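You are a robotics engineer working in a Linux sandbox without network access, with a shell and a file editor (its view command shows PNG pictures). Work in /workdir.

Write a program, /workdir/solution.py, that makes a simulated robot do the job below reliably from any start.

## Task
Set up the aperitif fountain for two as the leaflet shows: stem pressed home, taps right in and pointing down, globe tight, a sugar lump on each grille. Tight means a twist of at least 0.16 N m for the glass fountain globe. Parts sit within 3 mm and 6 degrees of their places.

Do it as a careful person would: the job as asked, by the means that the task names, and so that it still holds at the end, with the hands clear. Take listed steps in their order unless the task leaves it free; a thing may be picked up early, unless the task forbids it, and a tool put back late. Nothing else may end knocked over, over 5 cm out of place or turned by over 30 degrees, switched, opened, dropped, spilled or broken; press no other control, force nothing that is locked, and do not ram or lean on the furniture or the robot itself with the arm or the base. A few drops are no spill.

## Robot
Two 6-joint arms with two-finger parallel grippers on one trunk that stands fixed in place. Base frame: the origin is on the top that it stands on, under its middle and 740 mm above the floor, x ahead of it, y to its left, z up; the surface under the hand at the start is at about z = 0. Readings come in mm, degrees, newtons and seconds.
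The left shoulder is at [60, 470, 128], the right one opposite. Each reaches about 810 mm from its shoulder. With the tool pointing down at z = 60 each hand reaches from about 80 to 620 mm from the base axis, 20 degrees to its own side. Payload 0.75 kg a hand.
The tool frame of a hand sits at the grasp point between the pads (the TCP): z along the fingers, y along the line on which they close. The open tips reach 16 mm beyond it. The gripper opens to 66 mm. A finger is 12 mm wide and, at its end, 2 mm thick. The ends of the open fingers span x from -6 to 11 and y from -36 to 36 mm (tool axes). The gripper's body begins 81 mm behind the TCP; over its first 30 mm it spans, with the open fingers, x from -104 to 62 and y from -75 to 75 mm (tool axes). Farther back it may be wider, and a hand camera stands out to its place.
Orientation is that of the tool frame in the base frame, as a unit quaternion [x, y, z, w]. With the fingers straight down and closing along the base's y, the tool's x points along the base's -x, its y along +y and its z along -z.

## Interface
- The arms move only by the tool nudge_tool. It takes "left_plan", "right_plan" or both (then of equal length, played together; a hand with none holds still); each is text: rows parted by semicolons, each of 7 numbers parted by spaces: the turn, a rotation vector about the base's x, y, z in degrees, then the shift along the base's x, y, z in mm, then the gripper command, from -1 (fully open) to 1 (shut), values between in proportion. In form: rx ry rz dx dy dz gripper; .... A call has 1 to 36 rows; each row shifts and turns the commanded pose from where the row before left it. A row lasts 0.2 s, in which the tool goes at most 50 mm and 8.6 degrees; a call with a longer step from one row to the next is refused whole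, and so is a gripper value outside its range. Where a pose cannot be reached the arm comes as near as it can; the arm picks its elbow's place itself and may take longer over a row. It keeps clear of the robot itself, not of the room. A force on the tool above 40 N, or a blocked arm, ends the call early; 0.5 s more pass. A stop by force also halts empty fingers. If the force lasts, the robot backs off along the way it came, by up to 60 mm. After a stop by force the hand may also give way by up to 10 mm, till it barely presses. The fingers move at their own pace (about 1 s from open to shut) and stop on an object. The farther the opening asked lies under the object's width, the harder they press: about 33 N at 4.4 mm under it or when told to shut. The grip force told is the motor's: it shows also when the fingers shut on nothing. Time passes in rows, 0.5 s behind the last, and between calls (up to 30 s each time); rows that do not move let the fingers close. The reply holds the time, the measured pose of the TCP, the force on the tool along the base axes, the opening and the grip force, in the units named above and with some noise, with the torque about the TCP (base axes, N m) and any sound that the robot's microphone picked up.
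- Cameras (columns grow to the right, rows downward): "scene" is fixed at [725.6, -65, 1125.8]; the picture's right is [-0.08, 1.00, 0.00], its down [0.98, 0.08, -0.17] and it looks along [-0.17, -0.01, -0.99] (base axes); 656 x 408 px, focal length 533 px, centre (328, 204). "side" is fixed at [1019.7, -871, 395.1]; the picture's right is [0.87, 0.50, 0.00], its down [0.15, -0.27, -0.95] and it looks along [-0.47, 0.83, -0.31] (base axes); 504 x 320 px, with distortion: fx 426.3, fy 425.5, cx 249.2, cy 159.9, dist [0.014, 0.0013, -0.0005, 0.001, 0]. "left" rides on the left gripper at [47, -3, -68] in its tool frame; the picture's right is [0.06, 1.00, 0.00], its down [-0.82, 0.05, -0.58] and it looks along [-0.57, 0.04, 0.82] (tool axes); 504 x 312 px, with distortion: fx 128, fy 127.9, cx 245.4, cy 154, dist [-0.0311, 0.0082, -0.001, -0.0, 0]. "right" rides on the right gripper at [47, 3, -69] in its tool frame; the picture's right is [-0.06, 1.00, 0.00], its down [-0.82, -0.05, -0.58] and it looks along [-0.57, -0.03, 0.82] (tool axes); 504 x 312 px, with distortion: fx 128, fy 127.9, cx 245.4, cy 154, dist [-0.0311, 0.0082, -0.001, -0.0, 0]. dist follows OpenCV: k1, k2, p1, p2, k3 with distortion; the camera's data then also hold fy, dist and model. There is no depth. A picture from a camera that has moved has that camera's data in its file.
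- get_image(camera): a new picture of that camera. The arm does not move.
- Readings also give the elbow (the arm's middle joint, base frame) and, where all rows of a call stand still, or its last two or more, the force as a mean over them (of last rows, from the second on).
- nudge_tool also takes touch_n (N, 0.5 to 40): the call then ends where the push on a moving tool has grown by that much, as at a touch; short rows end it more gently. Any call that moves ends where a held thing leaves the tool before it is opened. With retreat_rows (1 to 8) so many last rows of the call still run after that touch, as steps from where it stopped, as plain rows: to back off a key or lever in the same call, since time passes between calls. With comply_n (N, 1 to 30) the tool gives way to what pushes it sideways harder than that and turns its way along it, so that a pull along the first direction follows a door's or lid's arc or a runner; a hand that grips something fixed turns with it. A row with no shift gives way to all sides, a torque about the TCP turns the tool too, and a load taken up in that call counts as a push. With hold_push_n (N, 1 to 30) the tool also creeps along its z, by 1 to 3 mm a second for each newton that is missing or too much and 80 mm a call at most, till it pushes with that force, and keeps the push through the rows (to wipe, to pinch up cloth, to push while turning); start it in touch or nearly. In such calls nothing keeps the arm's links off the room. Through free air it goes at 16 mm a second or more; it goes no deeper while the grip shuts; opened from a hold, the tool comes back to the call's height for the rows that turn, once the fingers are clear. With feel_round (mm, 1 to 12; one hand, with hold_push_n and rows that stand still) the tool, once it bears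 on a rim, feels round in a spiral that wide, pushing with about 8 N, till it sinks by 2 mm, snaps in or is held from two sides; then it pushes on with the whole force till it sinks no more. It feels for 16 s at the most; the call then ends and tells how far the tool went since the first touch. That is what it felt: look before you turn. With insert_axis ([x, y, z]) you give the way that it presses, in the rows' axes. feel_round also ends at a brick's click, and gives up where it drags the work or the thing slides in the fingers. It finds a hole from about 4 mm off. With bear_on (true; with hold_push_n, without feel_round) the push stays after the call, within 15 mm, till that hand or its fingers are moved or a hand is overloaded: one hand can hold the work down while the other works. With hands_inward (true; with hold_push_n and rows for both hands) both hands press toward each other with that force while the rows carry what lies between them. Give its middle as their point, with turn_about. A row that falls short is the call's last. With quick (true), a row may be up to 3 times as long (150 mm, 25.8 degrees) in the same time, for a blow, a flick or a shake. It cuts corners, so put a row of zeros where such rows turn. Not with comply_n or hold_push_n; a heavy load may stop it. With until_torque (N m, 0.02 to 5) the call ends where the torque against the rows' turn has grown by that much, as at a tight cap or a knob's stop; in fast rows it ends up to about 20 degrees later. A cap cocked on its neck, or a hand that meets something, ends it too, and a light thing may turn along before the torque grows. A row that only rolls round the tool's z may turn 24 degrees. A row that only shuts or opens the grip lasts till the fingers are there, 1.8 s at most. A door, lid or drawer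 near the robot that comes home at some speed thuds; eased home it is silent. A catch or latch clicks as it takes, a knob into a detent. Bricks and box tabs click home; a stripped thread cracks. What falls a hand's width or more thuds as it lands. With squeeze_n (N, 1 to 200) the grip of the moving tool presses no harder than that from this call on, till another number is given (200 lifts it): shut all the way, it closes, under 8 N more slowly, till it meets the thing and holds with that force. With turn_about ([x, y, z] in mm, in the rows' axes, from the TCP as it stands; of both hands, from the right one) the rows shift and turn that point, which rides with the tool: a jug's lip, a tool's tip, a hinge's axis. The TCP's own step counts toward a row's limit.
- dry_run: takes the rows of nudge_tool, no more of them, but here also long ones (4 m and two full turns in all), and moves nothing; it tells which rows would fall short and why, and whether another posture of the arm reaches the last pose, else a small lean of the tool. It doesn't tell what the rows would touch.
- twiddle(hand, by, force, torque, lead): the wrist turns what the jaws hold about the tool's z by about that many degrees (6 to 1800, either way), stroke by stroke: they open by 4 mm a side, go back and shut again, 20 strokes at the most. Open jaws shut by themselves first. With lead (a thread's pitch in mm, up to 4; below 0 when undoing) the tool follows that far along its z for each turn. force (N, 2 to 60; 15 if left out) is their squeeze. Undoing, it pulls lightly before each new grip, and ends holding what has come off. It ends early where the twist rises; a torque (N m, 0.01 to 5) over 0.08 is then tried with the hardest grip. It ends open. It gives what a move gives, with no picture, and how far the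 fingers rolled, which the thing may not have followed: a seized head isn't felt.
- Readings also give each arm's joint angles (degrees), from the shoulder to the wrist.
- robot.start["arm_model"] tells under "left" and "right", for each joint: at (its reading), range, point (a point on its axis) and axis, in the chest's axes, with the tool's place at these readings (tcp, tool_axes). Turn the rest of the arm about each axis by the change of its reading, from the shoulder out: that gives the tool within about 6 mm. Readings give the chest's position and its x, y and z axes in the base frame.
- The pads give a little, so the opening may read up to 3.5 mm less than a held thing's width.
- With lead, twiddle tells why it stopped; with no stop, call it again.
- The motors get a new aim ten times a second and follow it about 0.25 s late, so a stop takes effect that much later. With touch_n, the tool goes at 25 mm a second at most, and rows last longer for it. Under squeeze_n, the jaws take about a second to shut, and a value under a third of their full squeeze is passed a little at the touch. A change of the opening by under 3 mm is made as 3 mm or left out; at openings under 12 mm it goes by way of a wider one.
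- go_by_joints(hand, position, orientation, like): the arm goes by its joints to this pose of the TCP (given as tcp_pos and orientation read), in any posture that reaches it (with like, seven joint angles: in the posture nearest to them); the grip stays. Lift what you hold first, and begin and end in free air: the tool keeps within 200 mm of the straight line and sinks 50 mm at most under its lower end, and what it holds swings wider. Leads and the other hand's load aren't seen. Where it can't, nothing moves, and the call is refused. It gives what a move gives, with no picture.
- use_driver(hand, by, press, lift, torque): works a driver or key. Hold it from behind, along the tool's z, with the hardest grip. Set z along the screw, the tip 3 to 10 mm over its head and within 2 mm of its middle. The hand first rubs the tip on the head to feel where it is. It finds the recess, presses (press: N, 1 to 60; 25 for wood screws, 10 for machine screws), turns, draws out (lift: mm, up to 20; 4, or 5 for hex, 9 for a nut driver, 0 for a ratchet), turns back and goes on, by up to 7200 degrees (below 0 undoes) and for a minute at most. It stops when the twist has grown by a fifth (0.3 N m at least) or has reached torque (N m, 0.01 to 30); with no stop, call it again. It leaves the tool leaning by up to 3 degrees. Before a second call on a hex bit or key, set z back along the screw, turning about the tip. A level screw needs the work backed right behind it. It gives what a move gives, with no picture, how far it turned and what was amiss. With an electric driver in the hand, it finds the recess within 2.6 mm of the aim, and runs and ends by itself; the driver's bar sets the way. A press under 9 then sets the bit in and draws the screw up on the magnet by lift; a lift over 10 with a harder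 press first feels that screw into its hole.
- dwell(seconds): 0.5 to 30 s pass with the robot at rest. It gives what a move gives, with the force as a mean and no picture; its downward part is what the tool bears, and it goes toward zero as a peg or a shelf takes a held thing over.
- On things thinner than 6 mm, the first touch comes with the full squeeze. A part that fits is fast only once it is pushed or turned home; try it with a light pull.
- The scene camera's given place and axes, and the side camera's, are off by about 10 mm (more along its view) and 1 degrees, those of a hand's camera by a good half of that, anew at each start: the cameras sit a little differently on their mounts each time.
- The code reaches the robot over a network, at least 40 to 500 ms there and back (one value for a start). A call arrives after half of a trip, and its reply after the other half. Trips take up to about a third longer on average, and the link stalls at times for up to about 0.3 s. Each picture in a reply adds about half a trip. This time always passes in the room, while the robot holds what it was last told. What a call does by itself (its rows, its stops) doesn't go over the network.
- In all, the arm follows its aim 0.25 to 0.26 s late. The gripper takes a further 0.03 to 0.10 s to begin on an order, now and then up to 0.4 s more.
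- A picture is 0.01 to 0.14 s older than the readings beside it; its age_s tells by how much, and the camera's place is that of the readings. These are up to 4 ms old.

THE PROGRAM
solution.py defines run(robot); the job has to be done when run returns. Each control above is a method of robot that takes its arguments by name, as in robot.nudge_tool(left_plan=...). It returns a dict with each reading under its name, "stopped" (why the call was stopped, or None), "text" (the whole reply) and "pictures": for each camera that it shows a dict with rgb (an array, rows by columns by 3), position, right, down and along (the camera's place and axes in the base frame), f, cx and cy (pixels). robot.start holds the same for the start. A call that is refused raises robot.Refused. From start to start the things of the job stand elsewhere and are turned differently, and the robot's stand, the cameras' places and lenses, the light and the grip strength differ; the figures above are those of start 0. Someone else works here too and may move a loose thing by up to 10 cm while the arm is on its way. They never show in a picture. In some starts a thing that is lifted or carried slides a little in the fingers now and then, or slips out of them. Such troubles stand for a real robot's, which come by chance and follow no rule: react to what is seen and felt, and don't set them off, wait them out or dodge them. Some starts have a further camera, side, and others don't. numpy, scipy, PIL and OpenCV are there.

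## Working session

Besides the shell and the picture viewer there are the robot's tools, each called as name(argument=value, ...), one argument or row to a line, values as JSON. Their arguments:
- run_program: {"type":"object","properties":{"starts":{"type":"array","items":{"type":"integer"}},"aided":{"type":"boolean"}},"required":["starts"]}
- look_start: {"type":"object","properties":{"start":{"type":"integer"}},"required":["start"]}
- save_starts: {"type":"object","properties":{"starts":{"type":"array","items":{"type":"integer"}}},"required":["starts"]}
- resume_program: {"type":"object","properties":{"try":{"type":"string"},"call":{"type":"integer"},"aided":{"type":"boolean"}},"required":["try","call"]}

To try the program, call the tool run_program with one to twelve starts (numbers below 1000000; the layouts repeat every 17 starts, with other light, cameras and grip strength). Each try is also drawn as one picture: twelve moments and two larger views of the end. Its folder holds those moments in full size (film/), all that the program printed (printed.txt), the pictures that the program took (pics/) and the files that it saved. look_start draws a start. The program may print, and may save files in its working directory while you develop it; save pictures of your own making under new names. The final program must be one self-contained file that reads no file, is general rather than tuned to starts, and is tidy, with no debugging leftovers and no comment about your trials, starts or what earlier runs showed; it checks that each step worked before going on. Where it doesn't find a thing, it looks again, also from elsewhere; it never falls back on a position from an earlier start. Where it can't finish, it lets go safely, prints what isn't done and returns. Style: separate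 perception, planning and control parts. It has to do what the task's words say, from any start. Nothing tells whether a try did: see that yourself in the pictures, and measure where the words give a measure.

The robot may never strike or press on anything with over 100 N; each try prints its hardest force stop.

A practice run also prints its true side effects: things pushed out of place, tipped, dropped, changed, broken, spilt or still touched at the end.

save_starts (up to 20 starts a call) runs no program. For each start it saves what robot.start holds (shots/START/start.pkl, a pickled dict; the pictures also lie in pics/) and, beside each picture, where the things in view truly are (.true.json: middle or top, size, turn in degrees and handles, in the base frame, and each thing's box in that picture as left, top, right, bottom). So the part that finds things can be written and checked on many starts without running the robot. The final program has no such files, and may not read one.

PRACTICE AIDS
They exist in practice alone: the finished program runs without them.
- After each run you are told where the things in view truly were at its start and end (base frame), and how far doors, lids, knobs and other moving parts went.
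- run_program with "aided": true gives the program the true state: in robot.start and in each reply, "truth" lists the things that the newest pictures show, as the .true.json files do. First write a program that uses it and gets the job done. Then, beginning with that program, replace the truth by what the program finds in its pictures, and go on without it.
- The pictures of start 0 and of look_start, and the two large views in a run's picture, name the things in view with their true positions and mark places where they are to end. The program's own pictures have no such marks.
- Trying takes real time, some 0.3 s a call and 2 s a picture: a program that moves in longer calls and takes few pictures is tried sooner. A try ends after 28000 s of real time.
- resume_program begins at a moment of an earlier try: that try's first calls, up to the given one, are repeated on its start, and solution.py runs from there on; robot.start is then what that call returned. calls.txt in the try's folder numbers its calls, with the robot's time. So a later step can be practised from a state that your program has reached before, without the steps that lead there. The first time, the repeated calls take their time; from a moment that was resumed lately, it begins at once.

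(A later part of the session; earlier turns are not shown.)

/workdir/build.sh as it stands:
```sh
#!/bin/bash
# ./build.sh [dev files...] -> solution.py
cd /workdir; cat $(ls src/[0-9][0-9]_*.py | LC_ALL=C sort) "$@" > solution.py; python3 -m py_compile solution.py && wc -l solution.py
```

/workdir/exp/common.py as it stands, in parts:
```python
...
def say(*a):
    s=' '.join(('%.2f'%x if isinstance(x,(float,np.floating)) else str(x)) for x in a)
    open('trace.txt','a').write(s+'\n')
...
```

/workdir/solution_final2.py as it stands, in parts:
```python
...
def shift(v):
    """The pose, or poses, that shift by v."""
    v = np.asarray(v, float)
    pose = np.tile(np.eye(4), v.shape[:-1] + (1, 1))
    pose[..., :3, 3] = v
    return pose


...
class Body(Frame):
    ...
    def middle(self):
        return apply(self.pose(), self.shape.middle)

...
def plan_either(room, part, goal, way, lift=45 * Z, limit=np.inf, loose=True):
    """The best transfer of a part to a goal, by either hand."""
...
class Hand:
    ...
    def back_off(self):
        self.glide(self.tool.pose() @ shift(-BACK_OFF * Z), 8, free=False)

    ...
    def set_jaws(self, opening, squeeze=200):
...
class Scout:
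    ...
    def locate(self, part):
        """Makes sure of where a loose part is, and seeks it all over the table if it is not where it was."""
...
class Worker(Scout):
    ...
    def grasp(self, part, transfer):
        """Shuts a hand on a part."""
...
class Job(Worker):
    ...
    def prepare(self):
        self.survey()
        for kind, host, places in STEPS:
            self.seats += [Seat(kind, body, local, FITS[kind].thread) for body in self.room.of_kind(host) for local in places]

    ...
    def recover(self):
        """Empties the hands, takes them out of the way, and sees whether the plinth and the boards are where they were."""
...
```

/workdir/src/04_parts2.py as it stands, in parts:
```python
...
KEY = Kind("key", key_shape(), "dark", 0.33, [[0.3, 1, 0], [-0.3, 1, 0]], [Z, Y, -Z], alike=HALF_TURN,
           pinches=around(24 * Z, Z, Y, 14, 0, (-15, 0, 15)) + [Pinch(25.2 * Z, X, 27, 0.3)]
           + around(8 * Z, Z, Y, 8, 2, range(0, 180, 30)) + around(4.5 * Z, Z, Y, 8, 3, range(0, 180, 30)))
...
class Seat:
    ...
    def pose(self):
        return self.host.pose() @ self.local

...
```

```bash
cd /workdir && cat src/08_room.py
```

```text
ROUGHLY_FLAT = [30, 30, 0.1, 0.05, 0.05, 2]     # how unsure the first pose of a thing is that lies flat on the table


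class Room:
    """What is known of the hands, the cameras and the things on the table."""

    def __init__(self, start):
        self.belief = Belief()
        self.tools = {side: Tool(self.belief, Arm(start, side)) for side in SIDES}
        self.cameras = {"scene": Frame(self.belief, camera_pose(start["pictures"]["scene"]), [10, 10, 16, 1, 1, 1])}
        self.given_mounts = {side: inverse(read_tcp(start, side)) @ camera_pose(start["pictures"][side]) for side in SIDES}
        for side, tool in self.tools.items():
            self.cameras[side] = Frame(self.belief, self.given_mounts[side], [6, 6, 6, 0.5, 0.5, 0.5], tool)
        self.jaws = Body(self.belief, Kind("finger", FINGERS[1], "dark"), np.eye(4), np.zeros(6))
        self.bodies, self.clutter, self.front = [], [], None
        self.suspect = []       # balls round spots where something may lie that has not been made out
        self.failed_grips = []  # poses of a TCP in which the fingers did not get hold
        self.read(start)

    def read(self, reply):
        for side, tool in self.tools.items():
            joints, tcp = np.delete(reply[side + "_joint angles"], 2), read_tcp(reply, side)
            finer = tool.parent.arm.nearest(tcp, joints)
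            if np.abs(finer - joints).max() < 0.25:
                joints = (joints + finer) / 2
            tool.read(joints, tcp, reply[side + "_finger_gap"])

    def add(self, kind, pose, sigma):
        self.bodies.append(Body(self.belief, kind, pose, sigma))
        return self.bodies[-1]

    def arm_as_balls(self, side, at_tool):
        linkage = self.tools[side].parent
        centres, radii, _ = arm_balls(linkage.arm, linkage.joints + linkage.offsets, at_tool)
        return Balls(apply(linkage.stand, centres), radii), np.eye(4)

    def blockers(self, camera, but=None):
        """All that may hide something from a camera."""
        found = [(body.shape, body.pose()) for body in self.bodies if body is not but and body.known and not body.shape.glassy]
        for side, tool in self.tools.items():
            found += tool.fingers() + ([] if side == camera else [self.arm_as_balls(side, GRIPPER_BALLS)])
        return found

    def exposure(self, picture, body):
        """The share of a body's edges in a picture that nothing hides."""
        seen, whole = (Edges(picture, body.shape, body.pose(), blockers).count for blockers in (self.blockers(picture.camera, body), []))
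        return seen / max(whole, 1)

    def calibrate_mount(self, picture):
        """Finds where a hand's camera sits, from the fingers in its picture; tells whether they were made out."""
        level = max((100, 130, 160), key=lambda level: self._fit_mount(picture, level))
        return self._fit_mount(picture, level) > 0.55

    def _fit_mount(self, picture, level):
        """Lays the fingers over what is darker and greyer than some level; gives the share of their edges that match."""
        tool, camera = self.tools[picture.camera], self.cameras[picture.camera]
        dark = 1 / (1 + np.exp((picture.rgb.max(2) + np.ptp(picture.rgb, axis=2) - level) / 15))
        camera.local = self.given_mounts[picture.camera]
        for size, spreads in ((4, (8, 8, 5, 5, 3, 3, 2, 2)), (1.6, (3, 3, 2, 2))):
            picture.pose = camera.pose()
            seen = [(Edges(picture, shape, pose, spacing=5), pose) for shape, pose in tool.fingers()]
            points = np.vstack([apply(pose, edges.local[edges.contours]) for edges, pose in seen])
            normals = np.vstack([edges.normals[edges.contours] for edges, _ in seen])

            def score(samples, spread):
                pixels = picture.project(points - size * samples[:, None])
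                inner, outer = (sample(blurred(dark, spread), pixels + normals * spread * s) for s in (-1.2, 1.2))
                return (inner - outer).mean(1)

            camera.reset(tool, shift(size * cross_entropy(score, 3, spreads)) @ picture.pose, [1.5] * 3 + [0.45] * 3)
        matches = []
        for shape, pose in tool.fingers() * 2:
            self.jaws.shape = shape
            self.jaws.reset(tool, pose, [0.15] * 3 + [0.1] * 3)
            matches.append(sight(self.jaws, camera, picture, []) or 0)
        return min(matches[2:])

    def see(self, picture, bodies=None):
        """Learns from a picture. If it disagrees with the belief, tries whether less trust in the arm explains it better."""
        self._learn(picture, bodies)
        agreement = self._agreement(picture) if picture.camera in SIDES and not bodies else 1
        if agreement < 0.45:
            state, matches = self.belief.state(), dict(picture.matches)
            self.tools[picture.camera].parent.loosen(0.6)
            self.loosen_flats()
            self._learn(picture)
            if self._agreement(picture) < max(agreement + 0.12, 0.45):
                self.belief.restore(state)
                picture.pose, picture.matches = self.cameras[picture.camera].pose(), matches

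    def loosen_flats(self):
        for body in self.of_kind(*FLAT):
            body.loosen([3, 3, 0, 0, 0, 1.5])

    def _agreement(self, picture):
        """The share of the edges of the plinth and the boards that a picture shows where they are believed to be."""
        seen = [(Edges(picture, body.shape, body.pose(), self.blockers(picture.camera, body)), body) for body in self.of_kind(*FLAT) if body.known]
        count = sum(edges.count for edges, _ in seen)
        return sum(edges.count * edges.search(2).match(body.pose()) for edges, body in seen if edges.count) / count if count > 100 else 1

    def _learn(self, picture, bodies=None):
        """Fits the things in a picture, beginning with the largest."""
        camera = self.cameras[picture.camera]
        picture.pose = camera.pose()

        def looming(body):
            return picture.focal[0] * body.shape.radius / norm(body.middle() - place(picture.pose))

        for body in sorted(bodies or self.bodies, key=lambda b: (b.kind not in FLAT, -looming(b))):
            body.match = None
            if body.known and body.kind is not LEAFLET and looming(body) > (9 if body.inspected else 13):
                body.match = sight(body, camera, picture, self.blockers(picture.camera, body))
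            picture.matches[body] = body.match or 0

    def lay(self, body, pose, sigma):
        """Notes that a thing lies on the table, where it is known as well as the nearest board is."""
        body.reset(self.landmark(place(pose)), pose, sigma, shift(apply(pose, body.shape.middle)))
        body.known = True

    def landmark(self, point):
        """The nearest board, or else the fixed camera."""
        return min(self.of_kind(*BOARDS), key=lambda board: norm(board.middle() - point), default=self.cameras["scene"])

    def under(self, point):
        """The spot on the ground under a point."""
        return point * [1, 1, 0] + Z * self.ground(point)

    def has_room(self, kind, pose):
        """Whether a thing can be at a pose without reaching into another that has been made out."""
        points = apply(pose, kind.balls[:, :3])
        return all(body.shape.clearance(apply(inverse(body.pose()), points)).min() > -6
                   for body in self.bodies if body.known and (body.inspected or body.kind is LEAFLET))

    def held_by(self, side):
        return next((body for body in self.bodies if body.parent is self.tools[side]), None)

    def of_kind(self, *kinds):
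        return [body for body in self.bodies if body.kind in kinds]

    def ground(self, points):
        """The height of the plinth, a board or the table under points."""
        heights = np.zeros(np.shape(points)[:-1])
        for body in self.of_kind(*FLAT):
            half, top = ((125, 60), SLAB) if body.kind is PLINTH else ((145, 135), BOARD_TOP)
            heights[np.all(np.abs(apply(inverse(body.pose()), points)[..., :2]) < half, -1)] = top
        return heights


class Finder:
    """Seeks things all over the table in one picture, leaving out what is accounted for."""

    def __init__(self, room, picture):
        self.room, self.picture = room, picture
        picture.pose = room.cameras[picture.camera].pose()
        arms = [room.arm_as_balls(side, gripper_balls(tool.gap)) for side, tool in room.tools.items() if side != picture.camera]
        self.hidden = picture.covered(arms, 9) | picture.covered(sum((tool.fingers() for tool in room.tools.values()), []), 4)
        self.views = [(picture, room.blockers(picture.camera))]

    def evidence(self, hue, hidden=-0.6, grounds=BOARDS):
        known = [(body.shape, body.pose()) for body in self.room.bodies if body.known and body.kind not in grounds]
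        taken = self.picture.covered(known + self.room.clutter, 2)
        return np.where(self.hidden, hidden, np.where(taken, -0.6, 2 * hue - 1))

    def table_front(self):
        """How far ahead the table reaches."""
        plain = from_above(self.picture, 1 - 2 * np.minimum(2 * self.picture.standout, 1), 0)[:, 40:-40].mean(1)
        return GRID[np.cumsum(plain * (GRID[:, 0, 0] > 450)).argmax(), 0, 0]

    def table_cells(self):
        return (GRID[..., 0] > 190) & (GRID[..., 0] < self.room.front + 10)

    def on_the_table(self, pose):
        """The pose flat on the table that looks like a given one."""
        return frame(self.picture.on_plane(self.picture.project(place(pose)), 0), Z, pose[:3, 0])

    def flat_things(self, kinds, count):
        """The kinds and poses of large flat things that look alike at first sight, as they do when turned round."""
        found = []
        for score, pose in likely_poses(kinds[0], self.picture, self.evidence(self.picture.hues[kinds[0].colour], 0), self.table_cells()):
            if score > 0.6 and len(found) < count:
                fits = [(kind, *polish(kind, polish(kind, pose @ turn(Z, angle), self.views)[0], self.views))
                        for kind in kinds for angle in range(0, 360, 90)]
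                kind, pose, *_ = max(fits, key=lambda fit: fit[-1])
                found.append((kind, self.on_the_table(pose)))
        return found

    def moved(self, body):
        """The pose of a flat thing that may have been pushed over the table by a hand's width."""
        blockers = [blocker for blocker in self.views[0][1] if norm(place(blocker[1]) - body.middle()) > 200]
        poses = body.pose() @ turn(Z, np.arange(-30, 31, 3))
        return self.on_the_table(best_fit(body.kind, poses, shifts_within(108, 4), [(self.picture, blockers)], 3)[0])

    def leaflet(self):
        """The pose of the leaflet, which stands between the arms and faces the work."""
        between_the_arms = (GRID[..., 0] < 330) & (np.abs(GRID[..., 1]) < 330)
        facing = [pose for pose in lying_poses(LEAFLET, 2) if pose[0, 0] > 0.8]
        evidence = self.evidence(self.picture.hues["pale"], 0)
        found = likely_poses(LEAFLET, self.picture, evidence, between_the_arms, facing, [200, 0, 130] - place(self.picture.pose))
        if not found:
            return None
        pose = best_fit(LEAFLET, found[0][1] @ turn(Z, np.arange(-16, 17)), shifts_within(39, 3), self.views, 1, FIRM)[0]
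        return self.on_the_table(polish(LEAFLET, pose, self.views)[0])

    def clutter(self):
        """Balls over all that is too large to be a part."""
        unknown = (from_above(self.picture, self.evidence(self.picture.standout), 40) > 0) & (GRID[..., 0] < self.room.front - 40)
        cores = cv2.erode((unknown & self.table_cells()).astype(np.uint8), disc(62 / CELL), borderValue=0)
        spots = GRID[::8, ::8][(unknown & (cv2.dilate(cores, disc(100 / CELL)) > 0))[::8, ::8]]
        return [(Balls(np.vstack([spots + 25 * Z, spots + 70 * Z]), np.full(2 * len(spots), 28)), np.eye(4))] if len(spots) else []

    def part(self, kind, shunned=(), near=None):
        """The likeliest pose of a part, away from spots where it was sought in vain; None if none is likely."""
        allowed, line = self.table_cells(), self.picture.pose[:3, 2] if self.picture.camera == "scene" else -Z
        for spot in shunned:
            allowed &= norm((GRID - spot)[..., :2]) > 22
        if near is not None:
            allowed &= norm((GRID - near)[..., :2]) < 70 + kind.shape.radius
            line = near - place(self.picture.pose)
        hue, grounds = self.picture.hues[kind.colour], BOARDS
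        if kind.colour != "pale" and (shunned or near is not None):
            plinth = self.picture.covered([(body.shape, body.pose()) for body in self.room.of_kind(PLINTH)], 2)
            hue, grounds = np.where(plinth, ramp(hue, 0.7, 1), hue), FLAT
        likely = likely_poses(kind, self.picture, self.evidence(hue, grounds=grounds), allowed, line=line)
        best = (0, None)
        for score, pose in likely:
            if score > max(0.3, likely[0][0] - 0.15):
                pose, _, merit = fit_lying(kind, self.room.under(apply(pose, kind.shape.middle)), self.views, 3)
                best = max(best, ((score + merit / 2) * self.room.has_room(kind, pose), pose), key=lambda found: found[0])
        return best[1]
```

```bash
cd /workdir && python3 - <<'EOF'
import cv2,numpy as np
def sh(run,names,out,cols=3):
    ims=[]
    for n in names:
        im=cv2.imread(f'runs/{run}/pics/{n}.png'); im=cv2.resize(im,(504,312)); cv2.putText(im,n,(5,20),0,.6,(0,255,255),2); ims.append(im)
    while len(ims)%cols: ims.append(ims[0]*0)
    cv2.imwrite(out,np.vstack([np.hstack(ims[i:i+cols]) for i in range(0,len(ims),cols)]))
sh('051_start313',['694_right','696_right','699_left','707_left','709_left','711_left'],'v/a.png')
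sh('051_start317',['039_left','047_left','061_scene','077_left','087_scene','104_scene','107_right','109_right','171_scene'],'v/b.png')
EOF
ls runs/051_start313/pics | grep -v json | tail -32 | tr '\n' ' '
```

```text
622_left.png 631_right.png 632_left.png 642_right.png 643_left.png 656_right.png 657_left.png 679_right.png 680_left.png 685_left.png 686_right.png 689_left.png 691_left.png 694_right.png 696_right.png 699_left.png 705_scene.png 707_left.png 709_left.png 711_left.png 716_scene.png 718_left.png 720_left.png 722_left.png 726_scene.png 728_left.png 730_left.png 732_left.png 736_scene.png 738_left.png 740_left.png 743_right.png 
```

View /workdir/v/a.png

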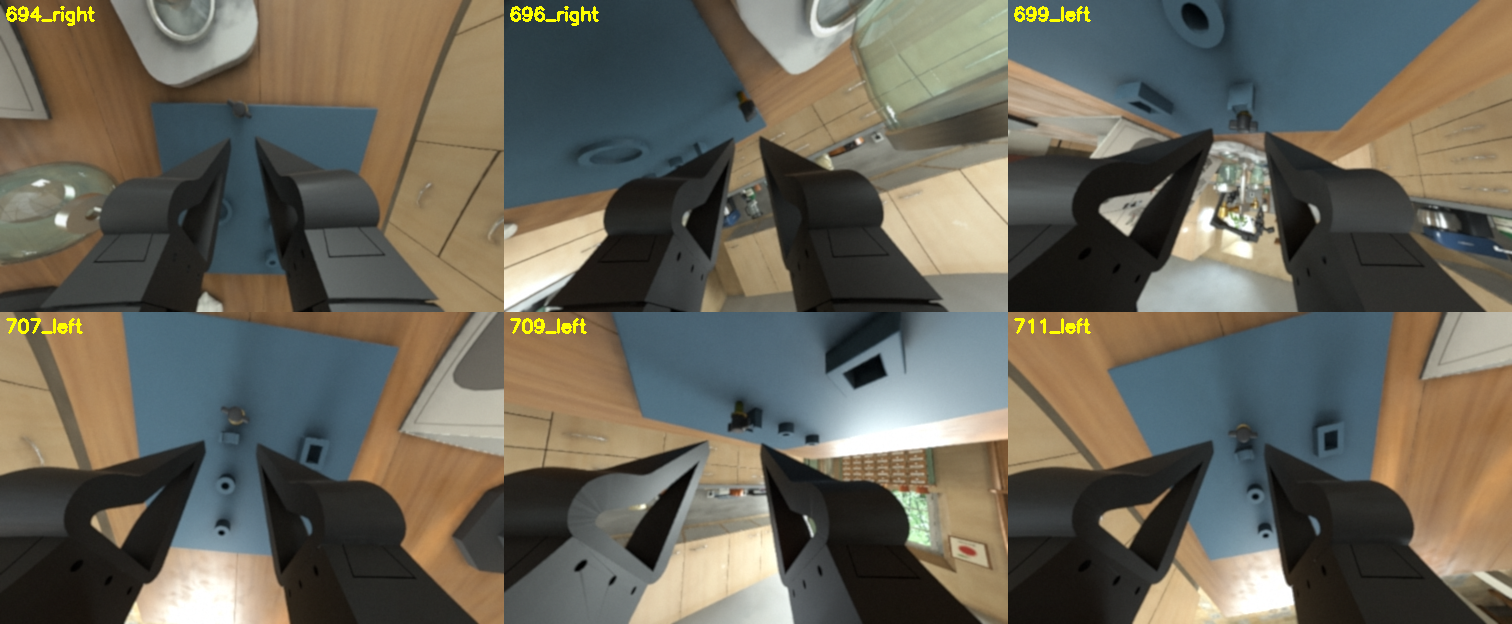

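View /workdir/v/b.png

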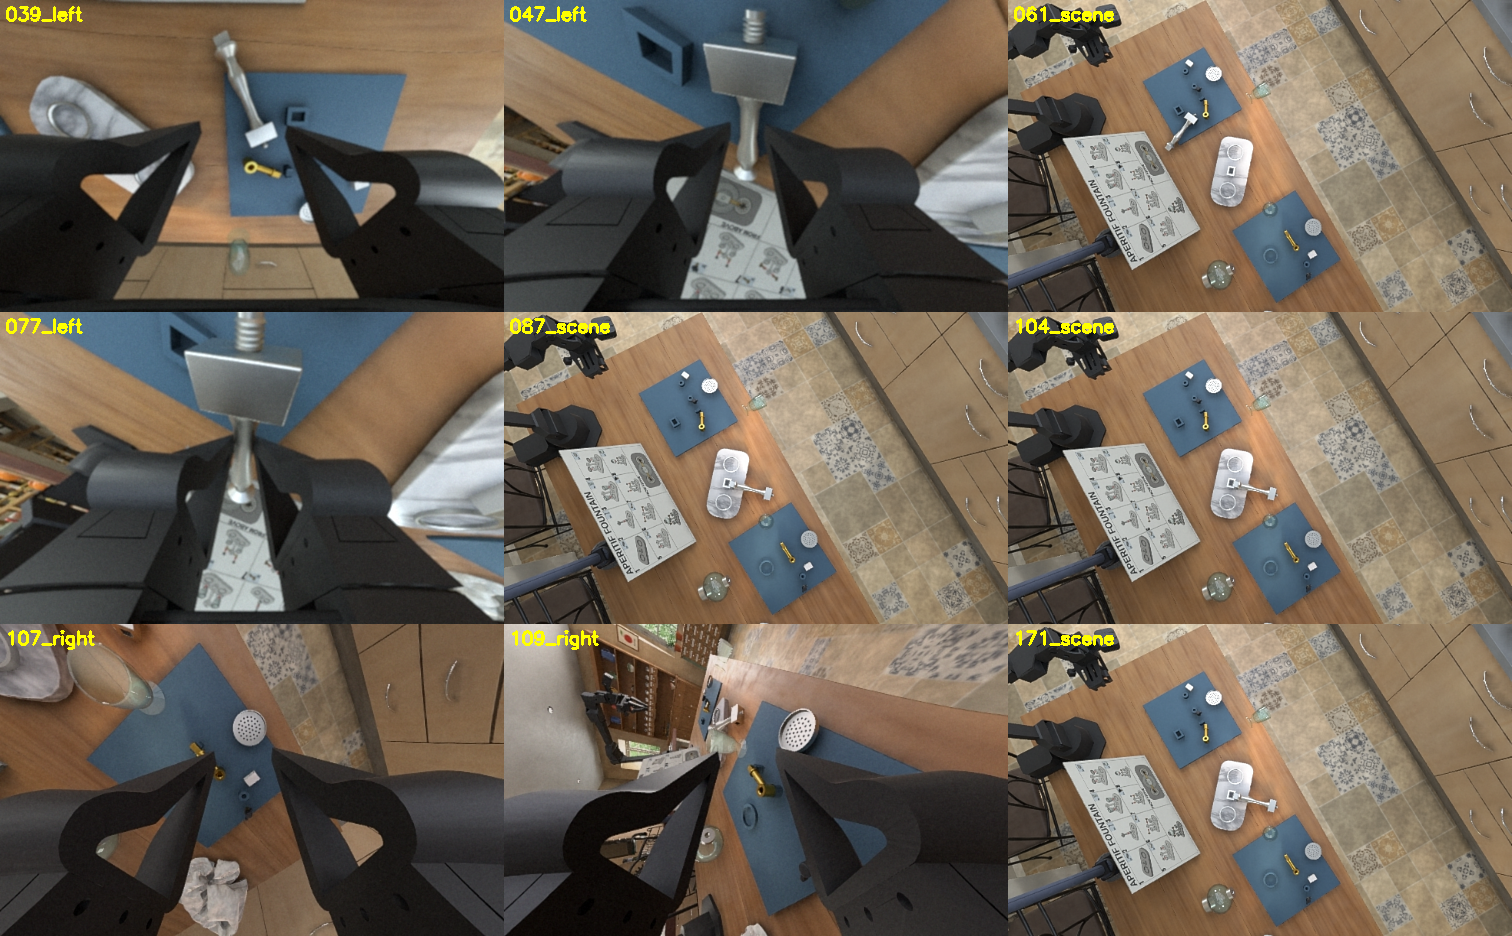

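```bash
cd /workdir && ls exp | tr '\n' ' '; grep -n -A32 "^def run" exp/common.py | cut -c1-220; cat src/07_search.py src/07_search2.py; grep -n -A8 "def seen" src/*.py; grep -n -A6 "def shows" src/*.py
```

```text
a1.py b1.py common.py gather.py jit.py jit2.py p1.py p2.py resume.txt s1.py s2.py skip.txt stop1.py 133:def run(robot):
134-    spy=Spy(robot); t=time.time()
135-    try:
136-        if robot.start['t']>0:
137-            spy.n,w=unpk(open('/workdir/exp/resume.txt').read().split()[0],spy); w.room.read(robot.start)
138-            w.__dict__.setdefault('drags',9); w.__dict__.setdefault('reviewed',False)
139-            for h in w.hands.values(): h.__dict__.setdefault('roll',np.zeros(3))
140-            for st in w.seats: st.__dict__.setdefault('unscrewed',FITS[st.kind].thread)
141-            if 'recover' in open('/workdir/exp/resume.txt').read(): w.recover()
142-        else: w=Job(spy)
143-        main(w)
144-        say('END',[nm(s.kind) for s in w.seats if not s.done],'calls',spy.n,'real %.0f cpu %.0f'%(time.time()-t,time.process_time()))
145-    except Exception as e:
146-        say(traceback.format_exc())
147-        if "dev stop" not in str(e): _print(traceback.format_exc()[-250:])
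148-    pickle.dump(spy.log,open('log.pkl','wb'))
149-def main(w): w.run()


def lying_poses(kind, step, ups=None):
    """Ways in which a thing can lie with its middle over the origin, on the plane z = 0."""
    poses = []
    for up in ups or kind.ups:
        upright = inverse(frame(np.zeros(3), up, X if abs(unit(up)[0]) < 0.7 else Z)) @ shift(-kind.shape.middle)
        upright = shift(-Z * apply(upright, kind.shape.hull)[:, 2].min()) @ upright
        same = angle_between(kind.alike[:, :3, :3] @ up, up) < 1
        poses.extend(turn(Z, np.arange(0, 360 / same.sum(), step if same.sum() < 5 else 360)) @ upright)
    return poses


def fitness(edges, pixels, spread):
    """How well edges at those pixels agree with the picture's edges and with what stands out in it."""
    picture, rim = edges.picture, edges.contours
    inner, outer = (sample(picture.standout, pixels[..., rim, :] + s * edges.normals[rim]) for s in (-1.5, 2))
    return edges.layer.respond(pixels, edges.normals, spread).mean(-1) + (inner - outer).sum(-1) / max(rim.sum(), 1)


# How far a fit may stray from its first pose.
FREE, FIRM, SPUN, STILL = np.array([[6, 6, 5, 14, 14, 14], [6, 6, 1, 0.6, 0.6, 14], [3, 3, 3, 0.7, 0.7, 20], [0.2] * 6])


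def polish(kind, pose, views, spread=FREE):
    """Fits a pose to the edges in several views: pairs of a picture and what may hide things in it.

    Gives the pose, the share of edges that match, and a score to compare fits by.
    """
    middle, first = shift(kind.shape.middle), pose
    prior = np.diag(spread ** -2)
    for reach, width in ((6, 3), (4, 2), (3, 1.2), (2, 0.8)):
        seen = [Edges(picture, kind.shape, pose, blockers) for picture, blockers in views]
        seen = [edges.search(reach) for edges in seen if edges.count > 5]
        for _ in range(2):
            information, pull, steps = prior, -prior @ difference(pose @ middle, first @ middle), twists(pose @ middle)
            for more, further in (edges.information(pose, width) for edges in seen):
                information, pull = information + steps.T @ more @ steps, pull + steps.T @ further
            pose = nudged(pose @ middle, np.linalg.solve(information, pull)) @ inverse(middle)
    if not seen:
        return pose, 0, 0
    shares = unit([min(edges.count, 80) for edges in seen]) ** 2
    match = shares @ [edges.match(pose) for edges in seen]
    score = shares @ [fitness(edges, edges.picture.project(apply(pose, edges.local)), 0) for edges in seen]
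    return pose, match, match + score / 2


def shifts_within(reach, step, heights=(0,)):
    """Level grids of shifts."""
    steps = np.arange(-reach, reach + 1, step)
    return np.array(list(itertools.product(steps, steps, heights)))


def best_fit(kind, poses, shifts, views, count=8, spread=FREE):
    """The best fit of a thing that is near one of some poses, shifted by one of some shifts."""
    guesses = []
    for pose in poses:
        scores = np.zeros(len(shifts))
        for picture, blockers in views:
            edges = Edges(picture, kind.shape, pose, blockers, spacing=3)
            if edges.count > 5:
                scores += fitness(edges, picture.project(apply(pose, edges.local) + shifts[:, None]), 1)
        guesses.append((scores.max(), shift(shifts[scores.argmax()]) @ pose))
    chosen = []
    for _, pose in sorted(guesses, key=lambda guess: -guess[0]):
        if len(chosen) < count and all(distance(pose @ kind.alike, other)[1].min() > 20 for other in chosen):
            chosen.append(pose)
    return max((polish(kind, pose, views, spread) for pose in chosen), key=lambda fit: fit[2])


def fit_lying(kind, spot, views, reach, tumbled=False, step=0):
    """The best fit of a thing near a spot: lying firmly on it, unless a leaning or raised pose is clearly better.

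    It may lean over a step of some height, by which the ground falls away near the spot.
    """
    def fit(ups, heights, count, spread):
        poses = shift(spot) @ lying_poses(kind, 8 if kind.shape.radius > 60 else 15, ups)
        return best_fit(kind, poses, shifts_within(reach, 3, heights), views, count, spread)

    firm, free = fit(kind.rests, [0], 4, FIRM), fit(kind.ups, np.arange(9, -1 - 0.7 * step, -4.5), 8, FREE)
    best = firm if firm[2] > free[2] - 0.04 else free
    if tumbled and best[1] < kind.least_match + 0.15:
        anyhow = fit(kind.leanings, [0, 6], 12, FREE)
        best = best if best[2] > anyhow[2] - 0.06 else anyhow
    return best


def tinge(kind, pose, views):
    """How much of a thing's own colour there is just inside its contour."""
    hues = []
    for picture, blockers in views:
        edges = Edges(picture, kind.shape, pose, blockers)
        hues.extend(sample(picture.hues[kind.colour], edges.pixels - 2 * edges.normals)[edges.contours] if edges.count else [])
    return np.mean(hues or 0)


def slid(pose, toward, pinch, roll):
    """A pose moved toward another as far as the pads allow, whose pose is pinch: by sliding, turning, and rolling."""
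    slip = difference(inverse(pinch) @ toward @ inverse(pose) @ pinch, np.eye(4))
    rolling = np.concatenate([np.zeros(3), (inverse(pinch) @ pose)[:3, :3] @ roll])
    return pinch @ nudged(np.eye(4), slip * [1, 0, 1, 0, 1, 0] + rolling * (rolling @ slip)) @ inverse(pinch) @ pose


def fit_held(part, pinch, roll, views):
    """The best fit of a thing that may have slid, turned and rolled between the pads, whose pose is pinch."""
    steps, rolls = np.arange(-10, 10.1, 1.25), range(-88, 89, 8) if roll.any() else [0]
    turned, rolled = np.transpose([(a, b) for a in range(-66, 67, 6) for b in rolls if abs(a) < 7 or abs(b) < 17])
    poses = turn_about(place(pinch), pinch[:3, 1], turned) @ turn_about(place(pinch), part.pose()[:3, :3] @ roll, rolled) @ part.pose()
    return best_fit(part.kind, poses, np.array(list(itertools.product(steps, [0], steps))) @ pinch[:3, :3].T, views, 4)


CELL = 3.0
GRID = np.stack(np.meshgrid(np.arange(-90, 810, CELL), np.arange(-720, 720, CELL), 0, indexing="ij"), -1)[:, :, 0]


def from_above(picture, image, height):
    """An image in a picture's pixels as seen from straight above, at some height; zero out of view."""
    pixels = picture.project(GRID + height * Z)
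    return sample(image.astype(np.float32), pixels) * picture.inside(pixels, 1)


def stencil(shape, pose, line):
    """A filter that responds to a shape's outline as seen along a line, and not to what is round it."""
    halo = 2 + int(shape.radius / 40)
    half = int(shape.radius * norm(line / line[2]) / CELL) + halo + 2
    inside = np.zeros((2 * half + 1,) * 2, np.uint8)
    for corners in shape.corners:
        points = (corners - shape.middle) @ pose[:3, :3].T
        cells = (points - points[:, 2:] * line / line[2])[:, 1::-1] / CELL + half
        cv2.fillConvexPoly(inside, cv2.convexHull((cells * 16).round().astype(np.int32)), 1, shift=4)
    ring = cv2.dilate(inside, disc(halo + 1)) - cv2.dilate(inside, disc(1))
    return (inside / inside.sum() - ring / ring.sum()).astype(np.float32) / 2


def likely_poses(kind, picture, evidence, allowed, poses=None, line=-Z):
    """The few places where a thing's outline best fits evidence from -1 to 1, as scores and poses."""
    poses = poses or lying_poses(kind, min(20, 700 / kind.shape.radius))
    heights = [round(apply(pose, kind.shape.middle)[2]) + 4 for pose in poses]
    charts = {height: from_above(picture, evidence, height) for height in set(heights)}
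    best, which = np.zeros(allowed.shape, np.float32), np.zeros(allowed.shape, int)
    for i, (pose, height) in enumerate(zip(poses, heights)):
        scores = cv2.filter2D(charts[height], -1, stencil(kind.shape, pose, line), borderType=cv2.BORDER_CONSTANT)
        which[scores > best] = i
        best = np.maximum(best, scores)
    best *= allowed
    found = []
    while len(found) < 4 and best.max() > 0.1:
        cell = np.unravel_index(best.argmax(), best.shape)
        found.append((best[cell], shift(GRID[cell]) @ poses[which[cell]]))
        best[norm(GRID - GRID[cell]) < kind.shape.radius + 8] = 0
    return found
src/06_belief.py:171:    def seen(self):
src/06_belief.py-172-        return (self.match or 0) > self.kind.least_match
src/06_belief.py-173-
src/06_belief.py-174-
src/06_belief.py-175-def cross_entropy(score, size, spreads, count=300):
src/06_belief.py-176-    """The best point of a score over standard normal variables, sought with ever sharper responses."""
src/06_belief.py-177-    random = np.random.default_rng(0)
src/06_belief.py-178-    mean, covariance = np.zeros(size), np.eye(size) * 1.5
src/06_belief.py-179-    for spread in spreads:
src/05_picture.py:102:    def shows(self, body):
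src/05_picture.py-103-        return self.matches.get(body, 0) > body.kind.least_match
src/05_picture.py-104-
src/05_picture.py-105-    def frames(self, body):
src/05_picture.py-106-        """The share of a body that lies within its borders."""
src/05_picture.py-107-        return self.inside(self.project(apply(body.pose(), body.shape.hull))).mean()
src/05_picture.py-108-
```

save_starts(
  starts=[313,317],
)

```text
shots/313: start.pkl, pics/000_scene.true.json, pics/000_right.true.json, pics/000_left.true.json, pics/000_side.true.json
shots/317: start.pkl, pics/000_scene.true.json, pics/000_right.true.json, pics/000_left.true.json, pics/000_side.true.json
```

```bash
cd /workdir && cp -r src src_final2 && cat > exp/k1.py <<'EOF'

def main(w):
    w.prepare()
    keys=[p for p in w.parts if p.kind is KEY]
    for p in keys: w.locate(p)
    key=max(keys,key=lambda p:p.middle()[1])
    for _ in range(3):
        try:
            if not key.inspected: w.locate(key)
            t=plan_either(w.room,key,shift(30*Z)@key.pose(),25*Z)
            key.inspected=False
            hand=w.grasp(key,t); say('grasped'); w.room.failed_grips.append(hand.tool.pose()); hand.set_jaws(t.opening); hand.back_off()
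        except Trouble as e: say('!!!!',e); w.recover()
EOF
./build.sh exp/common.py exp/k1.py
```

```text
3126 solution.py
```

run_program(
  starts=[313],
  aided=true,
)

```text
start 313: the program ran to its end; ended at 263 s after 66 calls; force stops 0; side effects: none; picture: runs/053_start313/film.png
truly, at the start (base frame, mm): marble fountain plinth middle [489.0, 93.0, 19.0], turned 166.0 degrees; aperitif glass middle [632.0, -49.0, 45.0], turned 103.0 degrees; sugar grille middle [582.0, -254.0, 16.0], turned -72.0 degrees; sugar lump middle [569.0, -331.0, 14.0], turned 57.0 degrees; brass fountain tap middle [495.0, -188.0, 18.0], turned 58.0 degrees; black tap key middle [488.0, -65.0, 23.0], turned 143.0 degrees; aperitif glass middle [539.0, 284.0, 49.0], turned -87.0 degrees; sugar grille middle [644.0, 373.0, 14.0], turned 132.0 degrees; sugar lump middle [623.0, 510.0, 14.0], turned 14.0 degrees; brass fountain tap middle [514.0, 450.0, 18.0], turned -174.0 degrees; black tap key middle [520.0, 350.0, 23.0], turned -20.0 degrees; fountain stem middle [437.0, 326.0, 23.0], turned 75.0 degrees; glass fountain globe middle [280.0, -157.0, 47.0], turned -109.0 degrees; aperitif fountain leaflet middle [192.0, 162.0, 133.0], turned 80.0 degrees; board with fountain globe middle [506.0, -204.0, 15.0], turned 86.0 degrees; board with fountain stem middle [504.0, 410.0, 15.0], turned 86.0 degrees
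truly, at the end (base frame, mm): marble fountain plinth middle [489.0, 93.0, 19.0], turned 166.0 degrees; aperitif glass middle [632.0, -49.0, 45.0], turned 103.0 degrees; sugar grille middle [582.0, -254.0, 16.0], turned -72.0 degrees; sugar lump middle [569.0, -331.0, 14.0], turned 57.0 degrees; brass fountain tap middle [495.0, -188.0, 18.0], turned 58.0 degrees; black tap key middle [488.0, -65.0, 23.0], turned 143.0 degrees; aperitif glass middle [539.0, 284.0, 49.0], turned -87.0 degrees; sugar grille middle [644.0, 373.0, 14.0], turned 132.0 degrees; sugar lump middle [623.0, 510.0, 14.0], turned 14.0 degrees; brass fountain tap middle [514.0, 450.0, 18.0], turned -174.0 degrees; black tap key middle [522.0, 350.0, 23.0], turned -19.0 degrees; fountain stem middle [437.0, 326.0, 23.0], turned 75.0 degrees; glass fountain globe middle [280.0, -157.0, 47.0], turned -109.0 degrees; striped t-shirt middle [326.0, -476.0, 31.0], its own corners (two of the hem, then the upper outer ends) [[292.0, -448.0, 2.0], [350.0, -459.0, 1.0], [412.0, -444.0, 1.0], [278.0, -513.0, 1.0]], the middle of its top edge [390.0, -495.0, 19.0], 20% lying open; board with fountain stem middle [504.0, 410.0, 15.0], turned 86.0 degrees; aperitif fountain leaflet middle [192.0, 162.0, 133.0], turned 80.0 degrees
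```

```bash
cd /workdir && cp solution_final2.py solution.py; cut -c1-190 runs/052_start313/trace.txt | grep -v -E "settle|glide|travel|jaws" | tail -50; cat dev.py | cut -c1-200 | head -50; cat runs/051_start317/pics/087_scene.json | head -c 600; sed -n 1,60p src/05_picture.py
```

```text
import glob,pickle,sys,time,json,os
for _f in sorted(glob.glob('/workdir/src/[0-9][0-9]_*.py')): exec(compile(open(_f).read(),_f,'exec'))
np.set_printoptions(precision=2,suppress=True,linewidth=200)
def load(p): return pickle.load(open(p,'rb'))
def start_of(s): return load(f'/workdir/shots/{s}/start.pkl')
def sheet(tiles,cols,fn='/workdir/v/a.jpg'):
    tiles=list(tiles)
    while len(tiles)%cols: tiles.append(tiles[0]*0)
    cv2.imwrite(fn,np.vstack([np.hstack(tiles[i:i+cols]) for i in range(0,len(tiles),cols)]),[1,88])
def zoom(P,uv,half,size,marks=(),gamma=0.85,label=''):
    size=np.broadcast_to(size,2); k=size[0]/(2*half); M=np.array([[k,0,size[0]/2-uv[0]*k],[0,k,size[1]/2-uv[1]*k]])
    im=cv2.warpAffine(P.rgb[...,::-1],M,tuple(int(s) for s in size),flags=cv2.INTER_CUBIC)
    im=np.ascontiguousarray((255*(np.clip(im,0,255)/255.)**gamma).astype(np.uint8))
    for pts,col in marks:
        for p in np.asarray(pts).reshape(-1,2)@M[:,:2].T+M[:,2]:
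            if np.all(np.abs(p)<5000): cv2.circle(im,(int(p[0]*16),int(p[1]*16)),18,col,-1,cv2.LINE_AA,4)
    cv2.putText(im,str(label),(4,16),0,0.5,(0,0,255),1)
    return im
def tcp_read(r,h):
    T=shift(r[h+'_tcp_pos']); T[:3,:3]=Rotation.from_quat(r[h+'_orientation']).as_matrix(); return T
def load_common():
    g=globals(); src=open('/workdir/exp/common.py').read().replace("open('trace.txt','a').write(s+'\\n')","pass"); src=src[:src.index('_print=print')]
    exec(compile(src,'common','exec'),g)
def snaps(run): return sorted(glob.glob(f'/workdir/runs/{run}/st/*.z'))
def snap(run,n): return unsnap(max(f for f in snaps(run) if int(f.split('/')[-1][:4])<=n))
{"position": [538.2, -118.3, 1103.7], "right": [0.8842, -0.4672, 0.0], "down": [-0.4638, -0.8779, -0.1192], "along": [0.0557, 0.1054, -0.9929], "f": 392.5, "cx": 328.0, "cy": 204.0, "age_s": 0.068}# ======================================================================================
# Perception
# ======================================================================================

SIDES = ("left", "right")
OTHER = dict(zip(SIDES, SIDES[::-1]))


def read_tcp(reply, side):
    pose = shift(reply[side + "_tcp_pos"])
    pose[:3, :3] = Rotation.from_quat(reply[side + "_orientation"]).as_matrix()
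    return pose


def camera_pose(data):
    return frame(data["position"], data["along"], data["right"])


def sample(image, pixels):
    """An image's values at pixels of any shape."""
    flat = pixels.reshape(-1, 2).astype(np.float32)
    grid = np.resize(flat, (len(flat) // 512 + 1, 512, 2))
    values = cv2.remap(image, grid, None, cv2.INTER_LINEAR, borderMode=cv2.BORDER_REPLICATE)
    return values.reshape(-1, *image.shape[2:])[:len(flat)].reshape(pixels.shape[:-1] + image.shape[2:])


def blurred(image, size):
    return cv2.GaussianBlur(image.astype(np.float32), (0, 0), size)


def ramp(values, zero, one):
    return np.clip((values - zero) / (one - zero), 0, 1)


def disc(radius):
    return cv2.getStructuringElement(cv2.MORPH_ELLIPSE, (2 * int(radius) + 1,) * 2)


class Layer:
    """An image of three channels in which edges are sought."""

    ORIENTATIONS = 8

    def __init__(self, image):
        self.image, self._responses = image, {}

    def edges_across(self, pixels, normals, shades, reach, count=4):
        """The strongest edges across each pixel: their offsets along its normal, and their strengths.

        Where shade is 1 only edges count that get darker along the normal, where -1 brighter.
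        """
        steps = np.arange(-reach - 1, reach + 1.01, 0.5)
        sideways = np.stack([-normals[:, 1], normals[:, 0]], 1)
        line = pixels[:, None] + steps[:, None] * normals[:, None]
        before, middle, after = (sample(self.image, line + s * sideways[:, None]) for s in (-1, 0, 1))
        profile = (before + middle + after) / 3
        change = profile[:, 2:] - profile[:, :-2]
        slope = np.where(change.sum(2) * shades[:, None] > 0, 0, norm(change))
        askew = norm(after - before)[:, 1:-1] / 2
        left, peak, right = slope[:, :-2], slope[:, 1:-1], slope[:, 2:]cut: runs/052_start313/trace.txt: No such file or directory
```

```bash
cd /workdir && cut -c1-200 runs/053_start313/trace.txt | grep -v -E "settle|glide|travel|jaws" | tail -42; grep -n -B3 -A40 "^def sight" src/06_belief.py; grep -n -A22 "^def key_shape" src/04_parts.py
```

```text
    slow fit_lying 5s
  fit 11 key True 0.46 [520.0, 350.0, 23.0] -20.00 0 est [515.61 345.89  22.75] 158.13 1.33
  fit 11 stem True 0.54 [437.0, 326.0, 23.0] 75.00 92 est [433.78 320.55  23.24] 75.69 91.66
  look 13 left board:0.63 grille:0.29 tap:0.69 key:0.20 (1.0s)
  look 16 left board:0.39 board:0.47 plinth:0.29 grille:0.10 stem:0.40 glass:0.29 key:0.35 (1.2s)
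    slow fit_lying 8s
  fit 16 key False None [520.0, 350.0, 23.0] -20.00 0 est [633.64 338.89  18.37] 162.97 98.25
  look 18 scene board:0.76 board:0.71 plinth:0.78 stem:0.62 globe:0.56 tap:0.62 tap:0.48 glass:0.54 glass:0.33 (1.2s)
  look 20 left board:0.68 grille:0.27 tap:0.60 (0.9s)
  look 22 left board:0.55 grille:0.51 stem:0.56 tap:0.26 glass:0.43 key:0.33 (1.2s)
    slow fit_lying 5s
  fit 22 key False None [520.0, 350.0, 23.0] -20.00 0 est [533.54 444.3   23.18] -7.77 3.93
  look 24 left board:0.57 plinth:0.54 grille:0.38 stem:0.55 tap:0.45 glass:0.03 key:0.19 (0.8s)
  look 27 right board:0.69 board:0.78 plinth:0.58 grille:0.78 tap:0.50 glass:0.57 (1.0s)
  look 29 right board:0.62 board:0.43 plinth:0.56 globe:0.24 tap:0.42 (1.1s)
  look 31 right board:0.65 board:0.57 plinth:0.48 stem:0.24 tap:0.58 (0.9s)
    slow fit_lying 9s
  fit 31 key True 0.45 [488.0, -65.0, 23.0] 143.00 0 est [484.91 -67.    22.35] 142.26 4.64
  look 34 left board:0.34 board:0.50 plinth:0.35 grille:0.19 stem:0.34 tap:0.60 glass:0.00 key:0.34 (1.5s)
  look 36 left board:0.34 board:0.47 plinth:0.35 grille:0.14 stem:0.33 key:0.42 (1.0s)
grasped
  look 44 left board:0.55 plinth:0.45 stem:0.49 tap:0.51 glass:0.06 (0.9s)
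  look 46 left board:0.53 board:0.52 plinth:0.33 grille:0.27 stem:0.55 tap:0.44 glass:0.06 (1.3s)
    slow fit_lying 7s
  fit 46 key True 0.43 [521.0, 349.0, 23.0] -20.00 0 est [516.1  346.67  22.43] 156.78 0.75
    slow fit_lying 4s
  fit 46 stem True 0.53 [437.0, 326.0, 23.0] 75.00 92 est [433.68 321.63  22.95] 74.28 91.75
  fit 46 glass True 0.35 [539.0, 284.0, 49.0] -87.00 0 est [535.38 278.93  48.08] 2.50 0.75
  look 48 left board:0.18 board:0.56 plinth:0.34 grille:0.27 stem:0.45 tap:0.53 glass:0.34 key:0.34 (1.3s)
  look 50 left board:0.51 board:0.59 plinth:0.36 grille:0.19 stem:0.47 tap:0.40 glass:0.50 key:0.42 (0.7s)
grasped
  look 58 left board:0.60 grille:0.38 stem:0.49 tap:0.41 glass:0.24 (0.9s)
  look 60 left board:0.34 board:0.49 plinth:0.40 grille:0.41 stem:0.56 tap:0.48 glass:0.34 (1.3s)
    slow fit_lying 7s
  fit 60 key True 0.44 [522.0, 350.0, 23.0] -19.00 0 est [516.43 347.43  22.64] 158.66 1.61
    slow fit_lying 5s
  fit 60 stem False 0.56 [437.0, 326.0, 23.0] 75.00 92 est [433.73 321.86  23.26] 74.88 91.62
  look 62 left board:0.53 stem:0.54 tap:0.37 glass:0.27 key:0.25 (0.9s)
!!!! the key is not where it was
== checkpoint 62 recover
  look 66 scene board:0.74 board:0.70 plinth:0.79 stem:0.55 globe:0.54 tap:0.62 tap:0.51 glass:0.38 glass:0.28 (0.9s)
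END ['stem', 'glass', 'glass', 'grille', 'grille', 'lump', 'lump', 'tap', 'tap', 'key', 'key', 'globe'] calls 66 real 204 cpu 114
184-    return mean
185-
186-
187:def sight(body, camera, picture, blockers):
188-    """Fits a body's edges in a picture and lets the belief learn from it if they match.
189-
190-    Gives the share of the edges that match, or None if too little of the body is in view.
191-    """
192-    belief = body.belief
193-    picture.pose = camera.pose()
194-    edges = Edges(picture, body.shape, body.pose(), blockers)
195-    if edges.count < 14:
196-        return None
197-    link = body.motion() - camera.motion()
198-    values, vectors = np.linalg.eigh(link @ belief.covariance @ link.T)
199-    root = vectors * np.sqrt(np.maximum(values, 1e-14))
200-    blur = np.sqrt(np.mean(np.square(edges.rows(body.pose()) @ root).sum(1)))
201-    if blur > 1.6:
202-        centre = shift(body.middle())
203-        steps = np.linalg.solve(twists(centre), root)
204-        thinned = slice(None, None, 1 + edges.count // 120)
205-        points, normals = apply(inverse(centre) @ body.pose(), edges.local[thinned]), edges.normals[thinned]
206-
207-        def score(samples, spread):
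208-            pixels = picture.pixels(apply(inverse(picture.pose) @ nudged(centre, samples @ steps.T), points))
209-            return edges.layer.respond(pixels, normals, spread).mean(1) - 0.003 * np.square(samples).sum(1)
210-
211-        best = cross_entropy(score, 6, [s for s in (6, 6, 4, 4, 2, 2, 1, 1) if s < 1.3 * blur])
212-        belief.error = belief.covariance @ link.T @ np.linalg.lstsq(root.T, best, rcond=None)[0]
213-    for reach, width in ((5, 2.2), (3, 1.2), (2, 0.8))[int(blur < 0.8):]:
214-        picture.pose = camera.pose()
215-        edges = Edges(picture, body.shape, body.pose(), blockers)
216-        if edges.count < 10:
217-            belief.discard()
218-            return None
219-        edges.search(reach)
220-        for _ in range(2):
221-            information, pull = edges.information(body.pose(), width)
222-            belief.propose(link, information, pull)
223-            picture.pose = camera.pose()
224-    match = edges.match(body.pose())
225-    surprise = norm(np.linalg.lstsq(root, link @ belief.error, rcond=None)[0])
226-    if match > body.kind.least_match and surprise < 6.5:
227-        belief.accept(link, information)
```

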